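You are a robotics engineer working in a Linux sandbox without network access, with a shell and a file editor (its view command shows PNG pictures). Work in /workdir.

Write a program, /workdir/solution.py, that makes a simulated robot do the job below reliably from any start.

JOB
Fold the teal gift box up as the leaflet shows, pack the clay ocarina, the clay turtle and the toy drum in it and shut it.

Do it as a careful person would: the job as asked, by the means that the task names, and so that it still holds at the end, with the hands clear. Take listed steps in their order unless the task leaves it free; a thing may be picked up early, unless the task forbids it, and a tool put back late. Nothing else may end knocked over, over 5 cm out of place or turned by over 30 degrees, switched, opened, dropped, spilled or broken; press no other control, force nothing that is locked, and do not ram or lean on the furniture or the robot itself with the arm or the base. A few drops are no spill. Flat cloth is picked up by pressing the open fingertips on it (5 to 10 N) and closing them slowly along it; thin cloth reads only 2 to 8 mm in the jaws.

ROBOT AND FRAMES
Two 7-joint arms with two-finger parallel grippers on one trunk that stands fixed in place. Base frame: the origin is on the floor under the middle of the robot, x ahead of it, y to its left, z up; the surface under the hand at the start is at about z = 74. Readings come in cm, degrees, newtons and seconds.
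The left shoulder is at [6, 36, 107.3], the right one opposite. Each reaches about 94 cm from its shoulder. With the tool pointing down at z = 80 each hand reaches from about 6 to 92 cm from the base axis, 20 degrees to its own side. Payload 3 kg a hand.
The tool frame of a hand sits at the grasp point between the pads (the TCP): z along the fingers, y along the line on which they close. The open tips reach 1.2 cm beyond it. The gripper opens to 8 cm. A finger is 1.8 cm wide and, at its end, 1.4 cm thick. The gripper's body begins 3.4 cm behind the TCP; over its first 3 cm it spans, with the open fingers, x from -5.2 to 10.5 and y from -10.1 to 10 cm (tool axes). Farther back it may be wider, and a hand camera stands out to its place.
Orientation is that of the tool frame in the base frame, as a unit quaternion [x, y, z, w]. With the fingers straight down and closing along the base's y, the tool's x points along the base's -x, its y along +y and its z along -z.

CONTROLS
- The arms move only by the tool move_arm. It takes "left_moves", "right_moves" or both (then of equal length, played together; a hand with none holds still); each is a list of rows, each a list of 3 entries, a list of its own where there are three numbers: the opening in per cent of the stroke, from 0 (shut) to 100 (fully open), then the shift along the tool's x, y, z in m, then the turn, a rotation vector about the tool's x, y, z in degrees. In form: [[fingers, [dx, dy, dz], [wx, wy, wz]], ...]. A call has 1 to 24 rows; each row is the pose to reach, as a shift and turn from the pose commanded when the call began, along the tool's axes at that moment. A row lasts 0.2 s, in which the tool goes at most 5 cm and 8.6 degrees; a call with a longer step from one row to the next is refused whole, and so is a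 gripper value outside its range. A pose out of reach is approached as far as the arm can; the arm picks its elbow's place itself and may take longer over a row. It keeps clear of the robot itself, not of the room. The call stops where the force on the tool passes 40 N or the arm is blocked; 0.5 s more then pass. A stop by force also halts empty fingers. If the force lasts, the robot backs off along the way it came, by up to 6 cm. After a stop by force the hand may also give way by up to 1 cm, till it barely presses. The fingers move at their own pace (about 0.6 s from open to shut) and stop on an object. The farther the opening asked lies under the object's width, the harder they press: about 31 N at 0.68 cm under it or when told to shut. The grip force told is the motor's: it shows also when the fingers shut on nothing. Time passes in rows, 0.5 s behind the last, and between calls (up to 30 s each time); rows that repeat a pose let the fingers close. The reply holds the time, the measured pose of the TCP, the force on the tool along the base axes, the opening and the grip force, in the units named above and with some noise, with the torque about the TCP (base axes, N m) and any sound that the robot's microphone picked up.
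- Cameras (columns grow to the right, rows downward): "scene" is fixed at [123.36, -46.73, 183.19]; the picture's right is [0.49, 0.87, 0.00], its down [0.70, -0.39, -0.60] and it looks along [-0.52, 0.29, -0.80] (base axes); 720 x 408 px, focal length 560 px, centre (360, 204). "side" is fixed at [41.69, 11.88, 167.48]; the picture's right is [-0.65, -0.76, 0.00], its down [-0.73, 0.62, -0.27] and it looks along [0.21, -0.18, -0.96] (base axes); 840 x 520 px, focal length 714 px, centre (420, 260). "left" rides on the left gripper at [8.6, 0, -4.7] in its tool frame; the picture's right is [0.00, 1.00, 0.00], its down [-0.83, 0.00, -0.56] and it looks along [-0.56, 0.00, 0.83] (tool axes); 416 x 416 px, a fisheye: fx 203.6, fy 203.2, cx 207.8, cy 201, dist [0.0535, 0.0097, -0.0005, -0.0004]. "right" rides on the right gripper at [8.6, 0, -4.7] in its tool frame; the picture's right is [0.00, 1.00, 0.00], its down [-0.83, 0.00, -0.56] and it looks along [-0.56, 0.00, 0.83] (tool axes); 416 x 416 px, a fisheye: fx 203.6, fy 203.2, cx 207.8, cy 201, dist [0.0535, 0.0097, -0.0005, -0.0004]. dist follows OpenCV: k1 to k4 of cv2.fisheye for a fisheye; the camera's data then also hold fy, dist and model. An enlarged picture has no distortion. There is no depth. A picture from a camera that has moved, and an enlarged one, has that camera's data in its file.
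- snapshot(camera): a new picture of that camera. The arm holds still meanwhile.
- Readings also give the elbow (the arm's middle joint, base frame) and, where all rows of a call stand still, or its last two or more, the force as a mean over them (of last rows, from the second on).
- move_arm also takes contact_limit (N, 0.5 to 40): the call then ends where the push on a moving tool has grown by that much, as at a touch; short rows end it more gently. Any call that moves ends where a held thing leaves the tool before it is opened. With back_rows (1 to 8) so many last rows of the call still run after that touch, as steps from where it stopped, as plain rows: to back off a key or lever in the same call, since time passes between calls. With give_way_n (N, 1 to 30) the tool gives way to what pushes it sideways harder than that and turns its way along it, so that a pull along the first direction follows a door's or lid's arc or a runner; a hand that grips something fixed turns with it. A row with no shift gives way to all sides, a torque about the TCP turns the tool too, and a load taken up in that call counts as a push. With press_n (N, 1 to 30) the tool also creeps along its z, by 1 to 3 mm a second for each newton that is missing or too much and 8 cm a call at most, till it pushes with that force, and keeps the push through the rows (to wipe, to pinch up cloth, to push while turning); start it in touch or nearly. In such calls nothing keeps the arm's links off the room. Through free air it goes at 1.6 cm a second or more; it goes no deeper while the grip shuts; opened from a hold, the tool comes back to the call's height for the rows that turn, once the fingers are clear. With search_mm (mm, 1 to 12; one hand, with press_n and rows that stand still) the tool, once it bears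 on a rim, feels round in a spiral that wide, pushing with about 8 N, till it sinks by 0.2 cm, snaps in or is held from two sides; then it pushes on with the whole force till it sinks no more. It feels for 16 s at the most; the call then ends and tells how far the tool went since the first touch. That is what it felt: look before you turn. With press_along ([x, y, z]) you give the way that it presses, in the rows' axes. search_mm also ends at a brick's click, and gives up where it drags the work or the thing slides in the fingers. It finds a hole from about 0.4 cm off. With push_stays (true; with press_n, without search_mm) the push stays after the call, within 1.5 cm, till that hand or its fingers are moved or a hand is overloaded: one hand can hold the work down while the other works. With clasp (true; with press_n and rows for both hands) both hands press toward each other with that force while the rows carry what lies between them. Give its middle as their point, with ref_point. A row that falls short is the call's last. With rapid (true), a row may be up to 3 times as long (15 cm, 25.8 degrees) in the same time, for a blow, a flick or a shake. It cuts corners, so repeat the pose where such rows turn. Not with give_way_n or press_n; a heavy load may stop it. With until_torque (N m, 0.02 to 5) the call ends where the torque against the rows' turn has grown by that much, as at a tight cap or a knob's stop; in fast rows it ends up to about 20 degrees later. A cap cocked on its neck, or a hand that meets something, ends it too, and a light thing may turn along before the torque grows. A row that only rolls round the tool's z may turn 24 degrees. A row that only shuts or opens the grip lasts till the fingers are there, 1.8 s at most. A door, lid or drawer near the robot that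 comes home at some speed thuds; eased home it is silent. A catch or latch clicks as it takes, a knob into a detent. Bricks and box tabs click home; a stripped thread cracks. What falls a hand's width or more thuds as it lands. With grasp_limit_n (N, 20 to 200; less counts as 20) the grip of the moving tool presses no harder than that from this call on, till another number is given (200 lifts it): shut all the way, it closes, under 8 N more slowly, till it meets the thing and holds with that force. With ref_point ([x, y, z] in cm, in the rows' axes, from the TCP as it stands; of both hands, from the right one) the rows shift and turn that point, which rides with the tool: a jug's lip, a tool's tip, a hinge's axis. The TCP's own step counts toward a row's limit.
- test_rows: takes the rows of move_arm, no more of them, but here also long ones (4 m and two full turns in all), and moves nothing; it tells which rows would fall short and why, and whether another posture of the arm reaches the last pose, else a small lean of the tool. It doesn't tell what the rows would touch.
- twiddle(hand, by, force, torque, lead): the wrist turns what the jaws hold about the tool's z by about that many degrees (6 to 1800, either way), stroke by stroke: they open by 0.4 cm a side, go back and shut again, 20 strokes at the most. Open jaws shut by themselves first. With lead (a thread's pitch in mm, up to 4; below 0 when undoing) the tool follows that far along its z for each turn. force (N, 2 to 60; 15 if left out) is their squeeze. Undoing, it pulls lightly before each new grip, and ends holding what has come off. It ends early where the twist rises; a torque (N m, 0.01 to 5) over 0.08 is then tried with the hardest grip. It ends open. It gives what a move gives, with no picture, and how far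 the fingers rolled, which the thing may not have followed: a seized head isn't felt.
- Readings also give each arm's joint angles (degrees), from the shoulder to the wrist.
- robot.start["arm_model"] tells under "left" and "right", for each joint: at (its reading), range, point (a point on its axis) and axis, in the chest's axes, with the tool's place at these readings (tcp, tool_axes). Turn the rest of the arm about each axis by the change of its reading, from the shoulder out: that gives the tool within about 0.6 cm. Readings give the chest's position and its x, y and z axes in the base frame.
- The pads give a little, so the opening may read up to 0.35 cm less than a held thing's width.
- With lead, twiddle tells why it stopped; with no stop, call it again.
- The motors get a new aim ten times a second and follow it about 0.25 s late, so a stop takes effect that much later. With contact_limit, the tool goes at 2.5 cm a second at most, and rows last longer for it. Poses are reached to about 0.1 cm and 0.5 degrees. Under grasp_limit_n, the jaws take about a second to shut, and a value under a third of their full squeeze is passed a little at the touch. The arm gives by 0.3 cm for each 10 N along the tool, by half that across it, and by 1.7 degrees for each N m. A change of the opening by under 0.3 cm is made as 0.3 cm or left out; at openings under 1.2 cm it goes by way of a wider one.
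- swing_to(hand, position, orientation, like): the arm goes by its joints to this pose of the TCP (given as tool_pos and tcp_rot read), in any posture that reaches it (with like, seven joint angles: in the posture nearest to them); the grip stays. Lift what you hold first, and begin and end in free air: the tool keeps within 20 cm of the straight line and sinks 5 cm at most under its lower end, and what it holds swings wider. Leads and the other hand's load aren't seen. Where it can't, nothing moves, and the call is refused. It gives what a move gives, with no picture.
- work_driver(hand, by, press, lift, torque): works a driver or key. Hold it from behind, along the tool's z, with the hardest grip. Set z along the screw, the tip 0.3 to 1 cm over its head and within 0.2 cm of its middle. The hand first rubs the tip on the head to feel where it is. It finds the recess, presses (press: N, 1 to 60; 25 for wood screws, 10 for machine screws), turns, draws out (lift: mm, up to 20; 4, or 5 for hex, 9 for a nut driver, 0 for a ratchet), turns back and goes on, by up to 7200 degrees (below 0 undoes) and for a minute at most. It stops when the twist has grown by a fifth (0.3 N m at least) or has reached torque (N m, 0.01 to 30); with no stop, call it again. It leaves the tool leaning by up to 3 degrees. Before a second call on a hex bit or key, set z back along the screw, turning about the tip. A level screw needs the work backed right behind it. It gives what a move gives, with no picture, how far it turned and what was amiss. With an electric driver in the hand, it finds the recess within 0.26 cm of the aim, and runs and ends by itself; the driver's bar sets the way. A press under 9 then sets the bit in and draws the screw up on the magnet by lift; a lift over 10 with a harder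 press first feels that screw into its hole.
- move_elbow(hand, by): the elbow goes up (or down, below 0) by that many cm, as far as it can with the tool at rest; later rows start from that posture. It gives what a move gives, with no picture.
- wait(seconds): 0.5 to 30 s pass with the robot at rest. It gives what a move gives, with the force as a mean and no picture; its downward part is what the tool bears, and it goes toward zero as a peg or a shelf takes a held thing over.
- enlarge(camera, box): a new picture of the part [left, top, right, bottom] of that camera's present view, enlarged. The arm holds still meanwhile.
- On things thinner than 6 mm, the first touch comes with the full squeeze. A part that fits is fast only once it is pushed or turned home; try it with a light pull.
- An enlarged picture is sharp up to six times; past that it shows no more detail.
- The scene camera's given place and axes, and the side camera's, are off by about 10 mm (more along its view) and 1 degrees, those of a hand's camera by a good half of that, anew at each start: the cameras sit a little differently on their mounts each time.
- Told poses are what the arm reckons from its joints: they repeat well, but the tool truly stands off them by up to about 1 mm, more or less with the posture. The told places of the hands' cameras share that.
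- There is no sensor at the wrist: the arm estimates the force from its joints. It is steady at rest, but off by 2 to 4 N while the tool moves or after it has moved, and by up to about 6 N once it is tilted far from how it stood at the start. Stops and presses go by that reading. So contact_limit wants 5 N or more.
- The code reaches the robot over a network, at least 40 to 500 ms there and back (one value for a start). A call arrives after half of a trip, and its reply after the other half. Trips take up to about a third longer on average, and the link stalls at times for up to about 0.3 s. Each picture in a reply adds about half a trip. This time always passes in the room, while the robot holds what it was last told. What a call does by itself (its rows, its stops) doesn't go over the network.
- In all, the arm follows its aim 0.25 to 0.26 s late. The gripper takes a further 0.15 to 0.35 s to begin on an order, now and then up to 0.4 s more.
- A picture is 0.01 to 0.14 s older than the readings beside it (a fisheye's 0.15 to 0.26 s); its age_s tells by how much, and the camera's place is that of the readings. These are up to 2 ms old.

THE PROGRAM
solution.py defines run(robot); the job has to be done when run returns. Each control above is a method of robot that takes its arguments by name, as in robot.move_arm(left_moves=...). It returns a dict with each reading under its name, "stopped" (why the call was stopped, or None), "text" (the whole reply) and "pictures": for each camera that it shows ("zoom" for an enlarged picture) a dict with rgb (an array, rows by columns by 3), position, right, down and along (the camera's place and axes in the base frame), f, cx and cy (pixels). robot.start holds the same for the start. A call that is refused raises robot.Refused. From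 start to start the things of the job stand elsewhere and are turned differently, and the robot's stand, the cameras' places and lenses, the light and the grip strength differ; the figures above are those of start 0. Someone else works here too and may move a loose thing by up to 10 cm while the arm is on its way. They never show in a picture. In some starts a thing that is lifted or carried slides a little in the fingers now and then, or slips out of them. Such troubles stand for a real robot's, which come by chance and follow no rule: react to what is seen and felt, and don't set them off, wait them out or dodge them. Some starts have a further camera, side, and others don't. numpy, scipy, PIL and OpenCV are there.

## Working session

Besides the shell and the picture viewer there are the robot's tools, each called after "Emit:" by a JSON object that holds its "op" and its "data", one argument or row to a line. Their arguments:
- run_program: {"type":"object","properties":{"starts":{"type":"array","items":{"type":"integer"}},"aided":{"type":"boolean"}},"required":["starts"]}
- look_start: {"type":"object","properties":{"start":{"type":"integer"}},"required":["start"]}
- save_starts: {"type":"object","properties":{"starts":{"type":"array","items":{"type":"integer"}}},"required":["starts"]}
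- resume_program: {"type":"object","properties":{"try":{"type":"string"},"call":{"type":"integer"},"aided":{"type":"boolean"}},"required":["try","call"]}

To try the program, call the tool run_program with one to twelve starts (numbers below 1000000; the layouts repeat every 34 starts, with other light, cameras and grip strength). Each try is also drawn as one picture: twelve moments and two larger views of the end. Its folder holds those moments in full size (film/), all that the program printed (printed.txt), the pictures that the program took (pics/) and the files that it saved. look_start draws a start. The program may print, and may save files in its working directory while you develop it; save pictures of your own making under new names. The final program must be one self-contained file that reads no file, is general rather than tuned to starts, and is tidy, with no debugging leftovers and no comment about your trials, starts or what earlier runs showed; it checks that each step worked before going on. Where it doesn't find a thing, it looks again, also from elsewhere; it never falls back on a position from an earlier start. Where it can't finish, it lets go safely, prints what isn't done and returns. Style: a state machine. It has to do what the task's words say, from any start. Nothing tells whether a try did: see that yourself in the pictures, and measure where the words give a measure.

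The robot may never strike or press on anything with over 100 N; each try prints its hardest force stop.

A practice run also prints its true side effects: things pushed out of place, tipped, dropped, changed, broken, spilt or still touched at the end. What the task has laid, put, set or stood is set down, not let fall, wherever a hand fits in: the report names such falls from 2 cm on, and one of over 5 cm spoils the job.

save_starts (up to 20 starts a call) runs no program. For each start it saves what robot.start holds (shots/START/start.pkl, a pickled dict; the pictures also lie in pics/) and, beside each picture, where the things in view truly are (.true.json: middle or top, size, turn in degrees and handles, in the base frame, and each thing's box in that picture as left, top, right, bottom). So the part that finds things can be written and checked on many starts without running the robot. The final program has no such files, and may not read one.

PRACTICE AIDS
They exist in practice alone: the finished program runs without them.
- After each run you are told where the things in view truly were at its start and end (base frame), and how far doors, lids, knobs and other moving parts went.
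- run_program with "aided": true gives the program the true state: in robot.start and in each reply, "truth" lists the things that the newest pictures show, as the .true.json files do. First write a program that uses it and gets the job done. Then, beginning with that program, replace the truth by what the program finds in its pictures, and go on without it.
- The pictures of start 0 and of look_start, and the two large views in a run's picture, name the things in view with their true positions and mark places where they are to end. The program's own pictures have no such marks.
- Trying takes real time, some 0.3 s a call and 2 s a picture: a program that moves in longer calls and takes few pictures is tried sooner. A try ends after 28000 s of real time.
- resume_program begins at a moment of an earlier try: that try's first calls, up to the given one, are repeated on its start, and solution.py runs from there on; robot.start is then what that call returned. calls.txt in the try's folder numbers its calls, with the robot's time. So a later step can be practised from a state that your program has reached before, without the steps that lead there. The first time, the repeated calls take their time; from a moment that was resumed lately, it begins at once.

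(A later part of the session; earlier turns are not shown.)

```bash
cd /workdir && ls && ls src dev runs
```

```text
dev
geo0.py
last.sh
lg.sh
mont.py
pics
runs
shots
show0.py
solution.py
src
start0
v
dev:
e1.py
e2.py
e3.py
e4.py
e5.py
e6.py
e7.py
e8.py
f1.py
f10.py
f11.py
f12.py
f13.py
f14.py
f15.py
f16.py
f17.py
f2.py
f3.py
f4.py
f5.py
f6.py
f7.py
f8.py
f9.py
lib0.py
lib1.py
rect.py
s1.py
tops.py

runs:
003_start25
004_start25
005_start25
006_start25
007_start25
008_start25
009_start25
010_start25
011_start25
012_start2
013_start2
014_start2
015_start2
016_start2
017_start2
018_start2
019_start2
020_start2
021_start2
022_start2
023_start2
024_start2
025_start2
026_start2
027_start2
028_start2
029_start2
030_start2
031_start2
032_start2
033_start2
034_start2
036_start11
036_start13
036_start14
036_start15
036_start16
036_start17
036_start22
036_start23
036_start26
036_start30
036_start5
036_start6

src:
a_head.py
b_arms.py
```

```bash
cd /workdir && cat src/a_head.py src/b_arms.py && cat dev/s1.py
```

```text
"""Fold the teal gift box, pack three toys in it and shut it.

Lengths are in cm, angles in degrees. Box work is described in the box's own frame:
U across the box toward the robot's left, Y from the front wall toward the lid, Z up from the table.
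"""
from collections import namedtuple

import cv2
import numpy as np
from scipy.spatial.transform import Rotation

HANDS = ('left', 'right')
SIDE = {'left': 1, 'right': -1}
OTHER = {'left': 'right', 'right': 'left'}
TABLE = 74.0


def vec(*values):
    return np.array(values, float)


def sind(angle):
    return np.sin(np.radians(angle))


def cosd(angle):
    return np.cos(np.radians(angle))


def unit(angle):
    return vec(cosd(angle), sind(angle))


def steps(start, end, size):
    """Values from just after start up to end, at most size apart."""
    return np.linspace(start, end, int(np.ceil(abs(end - start) / size - 1e-6)) + 1)[1:]


class Failed(Exception):
    """A step did not go as planned; the state machine looks again and decides."""


# ---------------------------------------------------------------- arms

TIP = 1.25              # fingertips beyond the TCP
FINGER = 1.25           # from a finger's pad to its back
HALF_WIDTH = 0.9        # half a finger's width
WRIST = 21.0            # wrist above the TCP, along the tool
REACH = 78.0            # comfortable distance from shoulder to wrist
SHOULDER = {'left': vec(6, 36, 107.3), 'right': vec(6, -36, 107.3)}
MID_HEADING = {'left': 95.0, 'right': 230.0}    # middle of each wrist's travel
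DOWN = np.diag([1.0, -1.0, -1.0])

Pose = namedtuple('Pose', 'place axes opening')


def attitude(head, lean, roll):
    """Upright axes turned to a heading, leaned toward it and rolled toward its left."""
    return Rotation.from_euler('ZXY', [head, -roll, lean], degrees=True).as_matrix()


def hand_angles(hand, axes):
    """Heading (within the wrist's travel), lean and roll of a tool orientation."""
    head, roll, lean = Rotation.from_matrix(axes @ DOWN).as_euler('ZXY', degrees=True)
    return vec((head - MID_HEADING[hand] + 180) % 360 + MID_HEADING[hand] - 180, lean, -roll)


def stretch(hand, pose):
    """Distance from the shoulder to the wrist in that pose."""
    return np.linalg.norm(pose.place - WRIST * pose.axes[:, 2] - SHOULDER[hand])


class Frame:
    """A frame on the table. With mirror set its first axis is flipped."""

    def __init__(self, x, y, yaw=0.0, mirror=False, z=TABLE):
        self.origin = vec(x, y, z)
        self.axes = attitude(yaw, 0, 0) @ np.diag([-1.0 if mirror else 1.0, 1.0, 1.0])

    def world(self, points):
        return self.origin + np.asarray(points, float) @ self.axes.T

    def local(self, points):
        return (np.asarray(points, float) - self.origin) @ self.axes

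    def pose(self, point, head, lean=0.0, roll=0.0, opening=0.0, ahead=0.0, aside=0.0):
        """The pose that puts one spot of the fingertips' plane at point.

        The camera side of the hand faces head. The spot lies ahead (toward head) and aside
        (toward head + 90) of the middle between the tips.
        """
        turn = self.axes @ attitude(head, lean, roll)
        x, z = turn[:, 0], -turn[:, 2]
        return Pose(self.world(point) - turn @ vec(ahead, aside, -TIP), np.c_[x, np.cross(z, x), z], opening)


class Arms:
    """Moves the hands through poses given in the base frame and keeps the latest readings."""

    def __init__(self, robot):
        self.robot = robot
        self.reply = robot.start
        self.aim = {hand: self.measured(hand) for hand in HANDS}
        self.stale = set()

    def measured(self, hand):
        axes = Rotation.from_quat(self.reply[hand + '_tcp_rot']).as_matrix()
        return Pose(vec(*self.reply[hand + '_tool_pos']), axes, min(8.0, self.opening(hand)))

    def opening(self, hand):
        return self.reply[hand + '_opening']

    def force(self, hand):
        return vec(*self.reply[hand + '_contact_force'])

    def tips(self, hand):
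        pose = self.measured(hand)
        return pose.place + TIP * pose.axes[:, 2]

    def shifted(self, hand, shift, opening=None):
        aim = self.aim[hand]
        return Pose(aim.place + shift, aim.axes, aim.opening if opening is None else opening)

    def raised(self, hand, by, opening=None):
        return self.shifted(hand, vec(0, 0, by), opening)

    def _rows(self, ways, step, turn):
        """Cuts the ways into short rows, the same number for each hand."""
        rows = {hand: [] for hand in ways}
        last = {hand: self.aim[hand] for hand in ways}
        for index in range(len(next(iter(ways.values())))):
            legs = {}
            for hand, way in ways.items():
                legs[hand] = [np.r_[pose.place, hand_angles(hand, pose.axes), pose.opening]
                              for pose in (last[hand], way[index])]
                last[hand] = way[index]
            count = 1
            for a, b in legs.values():
                dh, dl, dr = np.abs(b - a)[3:6]
                angle = np.sqrt(dh ** 2 + dl ** 2 + dr ** 2 + 2 * dh * dl * sind(max(abs(a[5]), abs(b[5]))))
                count = max(count, int(np.ceil(max(np.linalg.norm((b - a)[:3]) / step, angle / turn) - 1e-6)))
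            for hand, (a, b) in legs.items():
                for share in np.arange(1, count + 1) / count:
                    v = a + (b - a) * share
                    rows[hand].append(Pose(v[:3], attitude(*v[3:6]) @ DOWN, v[6]))
        return rows

    def _send(self, rows, options):
        """One call of move_arm; the aims follow what the robot then holds."""
        moves = {}
        for hand, poses in rows.items():
            place, axes, _ = self.aim[hand]
            moves[hand + '_moves'] = [
                [float(np.clip(pose.opening * 12.5, 0, 100)), ((pose.place - place) @ axes / 100).tolist(),
                 np.degrees(Rotation.from_matrix(axes.T @ pose.axes).as_rotvec()).tolist()] for pose in poses]
        self.reply = self.robot.move_arm(**moves, **options)
        stop = self.reply['stopped'] or ''
        gentle = 'press_n' in options or 'as much' in stop
        trouble = stop if stop and not gentle else None
        for hand, poses in rows.items():
            goal, now = poses[-1], self.measured(hand)
            short = hand + ' hand out of reach' in self.reply['text']
            if stop or gentle or short:
                same = gentle and Rotation.from_matrix(goal.axes.T @ now.axes).magnitude() < 0.03
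                self.aim[hand] = Pose(now.place, goal.axes if same else now.axes, goal.opening)
                self.stale.add(hand)
                if short and not stop and np.linalg.norm(goal.place - now.place) > 0.7:
                    trouble = 'the %s hand fell short of its pose' % hand
            else:
                travelled = np.linalg.norm(goal.place - self.aim[hand].place) > 1
                self.aim[hand] = goal
                if hand in self.stale and travelled and np.linalg.norm(self.force(hand)) < 4:
                    self.aim[hand] = goal._replace(place=now.place)
                    self.stale.discard(hand)
        if trouble:
            raise Failed(trouble)
        return bool(stop)

    def move(self, ways, step=4.5, turn=8.0, **options):
        """Plays equally long lists of poses together. Tells whether a touch ended the move."""
        rows = self._rows(ways, step, turn)
        if len(next(iter(rows.values()))) <= 24:
            return self._send(rows, options)
        if self._send({hand: poses[:24] for hand, poses in rows.items()}, options):
            return True
        return self.move({hand: poses[24:] for hand, poses in rows.items()}, 4.9, 8.5, **options)

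    def go(self, hand, *poses, **options):
        return self.move({hand: poses}, **options)

    def touch(self, hand, goal, step=0.3):
        """Goes toward goal till the hand meets something."""
        return self.go(hand, goal, step=step, contact_limit=5)

    def press(self, hand, force, stay=False):
        """Presses straight down with that force."""
        aim = self.aim[hand]
        self.go(hand, *[aim] * 4, press_n=force, push_stays=stay, press_along=(-aim.axes[2]).tolist())

    def grip(self, hand, pose, force):
        """Shuts the fingers in that pose and tells the width of what they hold."""
        self.go(hand, *[pose._replace(opening=0.0)] * 2, grasp_limit_n=force)
        return self.opening(hand)


import pickle
def run(robot):
    A=Arms(robot); W=Frame(0,0); out={}; T={}
    def keep(r):
        for t in r.get('truth',[]): T[t['name']]=t
        return r
    keep(robot.start)
    def shot(name,hand,box=None):
        r=keep(robot.enlarge(camera=hand,box=box) if box else robot.snapshot(camera=hand))
        out[name]=dict(r['pictures']['zoom' if box else hand],tool=tuple(A.measured(hand)),q=r.get(hand+'_joint angles'))
    spot={'left':(62,15,30),'right':(59,-15,30)}
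    A.move({h:[A.raised(h,max(0,106-A.aim[h].place[2])),W.pose(spot[h],180,-34,0,8)] for h in HANDS})
    for h in HANDS: shot('survey_'+h,h); shot('surveyz_'+h,h,[48,41,368,361])
    b=T['teal gift box']; F=Frame(*b['centre'][:2],b['yaw'],b['yaw']<0)
    A.move({h:[F.pose((SIDE[h]*14,6,29),90-90*SIDE[h],0,0,8)] for h in HANDS})
    for h in HANDS: shot('look_'+h,h); shot('lookz_'+h,h,[58,51,358,351])
    A.go('right',W.pose((50,-40,30),270,0,0,8))
    for n in ('clay ocarina','clay turtle','toy drum'):
        if n not in T: continue
        x,y,_=T[n]['centre']
        if x>72: continue
        A.go('left',A.raised('left',1),W.pose((x-2,y-3,20),180,0,0,8)); shot(n,'left',[158,131,258,231])
    out['truth']=T
    pickle.dump(out,open('data.pkl','wb'))
```

```bash
cd /workdir && cat dev/lib1.py dev/f2.py dev/f3.py
```

```text
import numpy as np, json, cv2
from scipy.spatial.transform import Rotation as Rot
np.set_printoptions(precision=2, suppress=True, linewidth=200)
def rz(a): return Rot.from_euler('z',a,degrees=True).as_matrix()
def V(*a): return np.array(a,float)
def sind(a): return np.sin(np.radians(a))
def cosd(a): return np.cos(np.radians(a))
LOG=open('log.txt','w',buffering=1)
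def print(*a): LOG.write(' '.join(str(x) for x in a)+'\n')
HANDS=('left','right'); SG={'left':1,'right':-1}
class Bot:
    """experiment helper; work frame (U to the robot's left, Y to the lid, Z up)"""
    def __init__(s,robot):
        s.r=robot; s.last=robot.start; s.cmd={}; s.op={}; s.truth={}; s.unsure={}; s.cams=dict(robot.start.get('pictures') or {})
        for h in HANDS:
            s.cmd[h]=s.meas(h); s.op[h]=min(8.0,s.last[h+'_opening'])
        s.take(robot.start)
        if 'scene' not in s.cams or 'box' not in s.truth: s.cams['scene']=s.snap('scene')
        s.frame()
    def meas(s,h): return V(*s.last[h+'_tool_pos']),Rot.from_quat(s.last[h+'_tcp_rot']).as_matrix()
    def force(s,h): return V(*s.last[h+'_contact_force'])
    def take(s,r):
        if 'left_tool_pos' in r: s.last=r
        s.fresh=set()
        for t in r.get('truth',[]):
            n=t['name'].replace('teal gift box ','').replace('teal gift ',''); s.truth[n]=t; s.fresh.add(n)
        return r
    def angles(s): return {n:t['now'] for n,t in s.truth.items() if 'now' in t and n in s.fresh and abs(t['now'])>0.5}
    def snap(s,c): return s.take(s.r.snapshot(camera=c))['pictures'][c]
    def zoom(s,c,box): return s.take(s.r.enlarge(camera=c,box=[int(round(b)) for b in box]))['pictures']['zoom']
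    def zoom_at(s,c,p,size):
        if c not in s.cams: s.cams[c]=s.snap(c)
        cam=s.cams[c]; d=s.W(*p)-cam['position']; z=d@cam['along']
        u=cam['cx']+cam['f']*(d@cam['right'])/z; v=cam['cy']+cam['f']*(d@cam['down'])/z
        H,W=cam['rgb'].shape[:2]; hw=size/2*cam['f']/z; hh=hw*H/W
        u=np.clip(u,hw,W-hw); v=np.clip(v,hh,H-hh)
        return s.zoom(c,[u-hw,v-hh,u+hw,v+hh])
    def frame(s):
        b=s.truth['box']; F=rz(b['yaw'])
        if F[1,0]<0: F[:,0]*=-1
        s.c,s.F=V(b['centre'][0],b['centre'][1],74.0),F
    def W(s,*p): return s.c+s.F@V(*p)
    def R(s,head,lu=0,ly=0):
        """tool x toward heading `head` (0=+U, 90=+Y); top of the hand leans by lu toward +U and ly toward +Y"""
        T=Rot.from_rotvec(np.radians([-ly,lu,0])).as_matrix()
        x=s.F@T@V(cosd(head),sind(head),0); z=s.F@T@V(0,0,-1)
        return np.c_[x,np.cross(z,x),z]
    def P(s,p,head,lu=0,ly=0,o=0,off=(0,0)):
        """pose whose tip plane point (offset `off` = (dU,dY) from the middle, riding with the lean) is at p"""
        R=s.R(head,lu,ly); T=Rot.from_rotvec(np.radians([-ly,lu,0])).as_matrix()
        return (s.W(*p)-s.F@T@V(off[0],off[1],-1.25),R,o)
    def tip(s,h):
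        p,R=s.meas(h); return (p+R[:,2]*1.25-s.c)@s.F
    def path(s,step=4.0,turn=7.5,**kw):
        ways={h:kw.pop(h) for h in HANDS if h in kw}
        n=len(next(iter(ways.values())))
        rows={h:[] for h in ways}; cur={h:(s.cmd[h][0],s.cmd[h][1],s.op[h]) for h in ways}
        for i in range(n):
            k=1; tg={}
            for h in ways:
                w=ways[h][i]; w=[c if x is None else x for x,c in zip(list(w)+[None]*(3-len(w)),cur[h])]
                tg[h]=(V(*w[0]),w[1],w[2])
                k=max(k,int(np.ceil(np.linalg.norm(tg[h][0]-cur[h][0])/step-1e-6)),int(np.ceil(np.degrees(Rot.from_matrix(cur[h][1].T@tg[h][1]).magnitude())/turn-1e-6)))
            for h in ways:
                rv=Rot.from_matrix(cur[h][1].T@tg[h][1]).as_rotvec()
                for j in range(1,k+1):
                    t=j/k
                    rows[h].append((cur[h][0]+(tg[h][0]-cur[h][0])*t,cur[h][1]@Rot.from_rotvec(rv*t).as_matrix(),cur[h][2]+(tg[h][2]-cur[h][2])*t))
                cur[h]=tg[h]
        N=len(next(iter(rows.values())))
        for a in range(0,N,24):
            if any(np.linalg.norm(rows[h][a][0]-s.cmd[h][0])>4.9 or Rot.from_matrix(rows[h][a][1].T@s.cmd[h][1]).magnitude()>0.149 for h in rows): print('ABORT path'); return s.last
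            args={}; p00={h:s.cmd[h][0] for h in rows}
            for h in rows:
                p0,R0=s.cmd[h]
                args[h+'_moves']=[[float(np.clip(o/8*100,0,100)),(R0.T@(p-p0)/100).tolist(),np.degrees(Rot.from_matrix(R0.T@R).as_rotvec()).tolist()] for p,R,o in rows[h][a:a+24]]
            r=s.take(s.r.move_arm(**args,**kw))
            for h in rows:
                p,R,o=rows[h][a:a+24][-1]; s.op[h]=o
                if r['stopped'] or 'press_n' in kw or h+' hand out of reach' in r['text']:
                    soft='press_n' in kw or 'as much' in (r['stopped'] or '')
                    keep=soft and Rot.from_matrix(R.T@s.meas(h)[1]).magnitude()<0.03
                    s.cmd[h]=(s.meas(h)[0],R if keep else s.meas(h)[1]); s.unsure[h]=True
                else:
                    s.cmd[h]=(p,R)
                    if s.unsure.get(h) and np.linalg.norm(s.force(h))<4 and np.linalg.norm(p-p00[h])>1:
                        s.cmd[h]=(s.meas(h)[0],R); s.unsure[h]=False
                e=np.linalg.norm(s.meas(h)[0]-s.cmd[h][0])
                if e>0.6: print('  SHORT',h,'%.2f'%e)
            ex=[l for l in r['text'].split('\n') if not l.startswith(('time_s','left_','right_','chest','left joints','right joints','stopped in','stops so far')) and l.strip()]
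            if ex and not r['stopped'] and 'press_n' not in kw: print('  TEXT',str(ex)[:260])
            if r['stopped']:
                if 'as much' not in r['stopped']: print('STOP',r['stopped'][:170])
                return r
        return r
    def go(s,h,*poses,**kw): return s.path(**{h:list(poses)},**kw)
    def both(s,fn,params,**kw): return s.path(**{h:[fn(SG[h],a) for a in params] for h in HANDS},**kw)
    def up(s,h,d,o=None): return (s.cmd[h][0]+V(0,0,d),None,o)
    def press(s,h,n,stay=True):
        return s.path(**{h:[(None,)]*4},press_n=n,push_stays=stay,press_along=(s.cmd[h][1].T@V(0,0,-1)).tolist())
    def log(s,tag=''):
        b=s.truth.get('box',{})
        f=lambda v:' '.join('%.2f'%x for x in v); g=lambda v:' '.join('%.0f'%x for x in v)
        print(tag,'t%.0f'%s.last['time_s'],*['%s(%s|%s|%.1f)'%(h[0].upper(),f(s.tip(h)),g(s.force(h)@s.F),s.last[h+'_opening']) for h in HANDS],'box',*b.get('centre'),b.get('yaw'),b.get('tilt',''),' '.join('%s=%.0f'%(''.join(w[0] for w in n.split()),a) for n,a in sorted(s.angles().items())))
    def hold(s,h,pose,n=15):
        p,R,o=pose
        s.go(h,(p+V(0,0,0.5),R,o)); s.go(h,(p-V(0,0,0.8),R,o),contact_limit=5,step=0.3); z=s.tip(h)[2]
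        s.press(h,n); return z
    def look(s,p=(0,0,3),size=42,side=True):
        s.zoom_at('scene',p,size)
        if side: s.zoom_at('side',p,size)
OTHER={'left':'right','right':'left'}
def Q(B,p,head,lean=0,roll=0,o=0,off=0):
    """lean: about the closing axis, top toward the camera; roll: about the heading, top toward head+90; off: point along head+90 on the tip plane"""
    T=rz(head)@Rot.from_euler('x',-roll,degrees=True).as_matrix()@Rot.from_euler('y',lean,degrees=True).as_matrix()
    x=B.F@T[:,0]; z=-B.F@T[:,2]
    return (B.W(*p)-B.F@T@V(0,off,-1.25),np.c_[x,np.cross(z,x),z],o)
Bot.Q=Q
def slide(B):
    P=B.P
    B.path(left=[B.up('left',4),P((20,0,20),90)],right=[B.up('right',4),P((0,0,15),90,o=8)])
    B.go('right',P((0,0,1),90,o=8)); B.go('right',P((0,0,-0.5),90,o=8),contact_limit=5,step=0.3)
    B.press('right',8,False)
    p,R=B.cmd['right']
    B.path(right=[(p+V(-4.4,0,0),rz(-1.3)@R,8)],step=0.5,press_n=8)
    B.go('right',B.up('right',3)); B.frame(); B.log('slid')
def start_panel(B,h,hinge,length,y,hold_u,top=54,hy=None):
    P=B.P; s=SG[h]; g=OTHER[h]; hy=y if hy is None else hy
    H=lambda z:P((-s*hold_u,hy,z),90+90*s,-s*8,0,2)
    T=lambda u,z,roll=0:P((s*u,y,z),90,s*roll,0,0,(-s*1.25,0))
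    B.path(**{h:[T(hinge+length+2,8),T(hinge+length+0.7,2)],g:[H(8),H(2)]})
    z=B.hold(g,H(0.4),18); B.log('held %.2f'%z)
    B.go(h,T(hinge+length+0.5,0.03))
    B.go(h,T(hinge+length-1,0.03),contact_limit=5,step=0.15); B.log('edge')
    e=abs(B.tip(h)[0])-1.25; hinge=e-length
    def A(a):
        r=length+np.interp(a,[0,30,70],[-0.25,-0.3,-0.6])
        return T(hinge+r*cosd(a)+0.15*sind(a),0.18+r*sind(a)-0.15*cosd(a),np.interp(a,[10,50],[0,15]))
    B.go(h,A(0)); B.log('push')
    for a0,a1 in ((0,15),(15,30),(30,top)):
        B.go(h,*[A(a) for a in np.arange(a0+3,a1+1,3)]); B.log('a%d'%a1)
    B.go(h,T(hinge+length+0.5,3.5,15),T(hinge+length+2,8,5)); B.go(g,B.up(g,6)); B.log('let go'); B.frame()
def overfold(B,hinge,length,y,tops):
    P=B.P
    def S(s,u,z,off=0.9): return P((s*u,y,z),90-90*s,s*8,0,0,(-s*off,0))
    B.both(lambda s,a:S(s,*a),[(hinge+length+2,8),(hinge+length+0.5,1.2)])
    def C(s,a):
        r=np.interp(a,[20,50,90,150],[length-0.3,length-0.8,3.3,2.6])
        return S(s,hinge+r*cosd(a)+0.15*sind(a),0.15+r*sind(a)-0.15*cosd(a)-np.interp(a,[20,50,70],[0.6,0.4,0]),np.interp(a,[130,170],[0.9,0.7]))
    B.both(C,np.arange(20,61,5)); B.log('c60')
    B.both(C,np.arange(65,91,5)); B.log('c90')
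    for top in tops:
        B.both(C,np.linspace(90,top,12)); B.log('c%d'%top)
        if top==tops[-1]: B.look((0,y,3))
        B.both(C,np.linspace(top,60,16)); B.log('back')
        if top!=tops[-1]: B.both(C,np.linspace(60,90,4))
    B.both(lambda s,a:S(s,*a),[(hinge+4,4),(hinge+6,12)]); B.log('end'); B.frame(); B.look((0,y,3))
def run(robot):
    B=Bot(robot)
    slide(B)
    start_panel(B,'right',7.65,5.1,0,3.5)
    start_panel(B,'left',7.65,5.1,0,3.5)
    overfold(B,7.65,5.1,0,(130,150,160,170,178))
def grip_side(B,g,y=0,z=2.6,roll=20):
    P=B.P; s=SG[g]
    G=lambda a,o,dz=0:P((s*(7.65+z*sind(a)),y,0.15+z*cosd(a)+dz),90,s*a,0,o)
    B.go(g,G(8,5,9),G(8,5),); B.go(g,G(8,0),G(8,0),grasp_limit_n=30); B.log('gripped')
    B.go(g,G(roll,0,-0.1),turn=4); B.log('rolled')
    return lambda:(B.go(g,G(8,0),turn=4),B.go(g,G(8,4)),B.go(g,G(8,4,8)))
def ear(B,h,e):
    P=B.P; s=SG[h]; z=2.6; lean=8
    def E(fi,fo,dz=0):
        fi=V(s*fi[0],e*fi[1]); fo=V(s*fo[0],e*fo[1]); m=(fi+fo)/2; d=(fo-fi)*e
        head=np.degrees(np.arctan2(d[1],d[0]))-90*s
        return P((m[0],m[1],z+dz),head,s*lean,0,np.linalg.norm(d)-1.3)
    way=[((5.9,3),(11,10.3)),((6.65,3),(9.3,10.3)),((6.65,2.5),(7,10.6)),((6.65,2),(5,10)),((6.4,0.5),(4.4,8.2)),((6,-2),(4.4,5.6)),((6,-3.5),(5.2,4.2)),((6,-4.5),(6,3.4))]
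    B.go(h,E(*way[0],6),E(*way[0]))
    for i,w in enumerate(way[1:]):
        B.go(h,E(*w),step=0.8,turn=4); B.log('w%d'%(i+1))
    if e<0: B.look()
    B.go(h,*[E(*w) for w in way[-2:2:-1]],step=1.5); B.log('back')
    B.go(h,E(*way[3],5)); B.log('up')
def run(robot):
    B=Bot(robot); P=B.P
    for h in ('right','left'):
        g=OTHER[h]; s=SG[h]
        B.go(h,P((s*14,0,12),90-90*s,s*15,0,0))
        B.go(g,P((-s*14,0,12),90,-s*8,0,5))
        release=grip_side(B,g)
        ear(B,h,1); ear(B,h,-1)
        B.go(h,P((s*16,0,12),90-90*s,s*15,0,0))
        release(); B.log('released'); B.frame()
    B.go('right',P((-18,0,14),90,0,0,0)); B.look()
```

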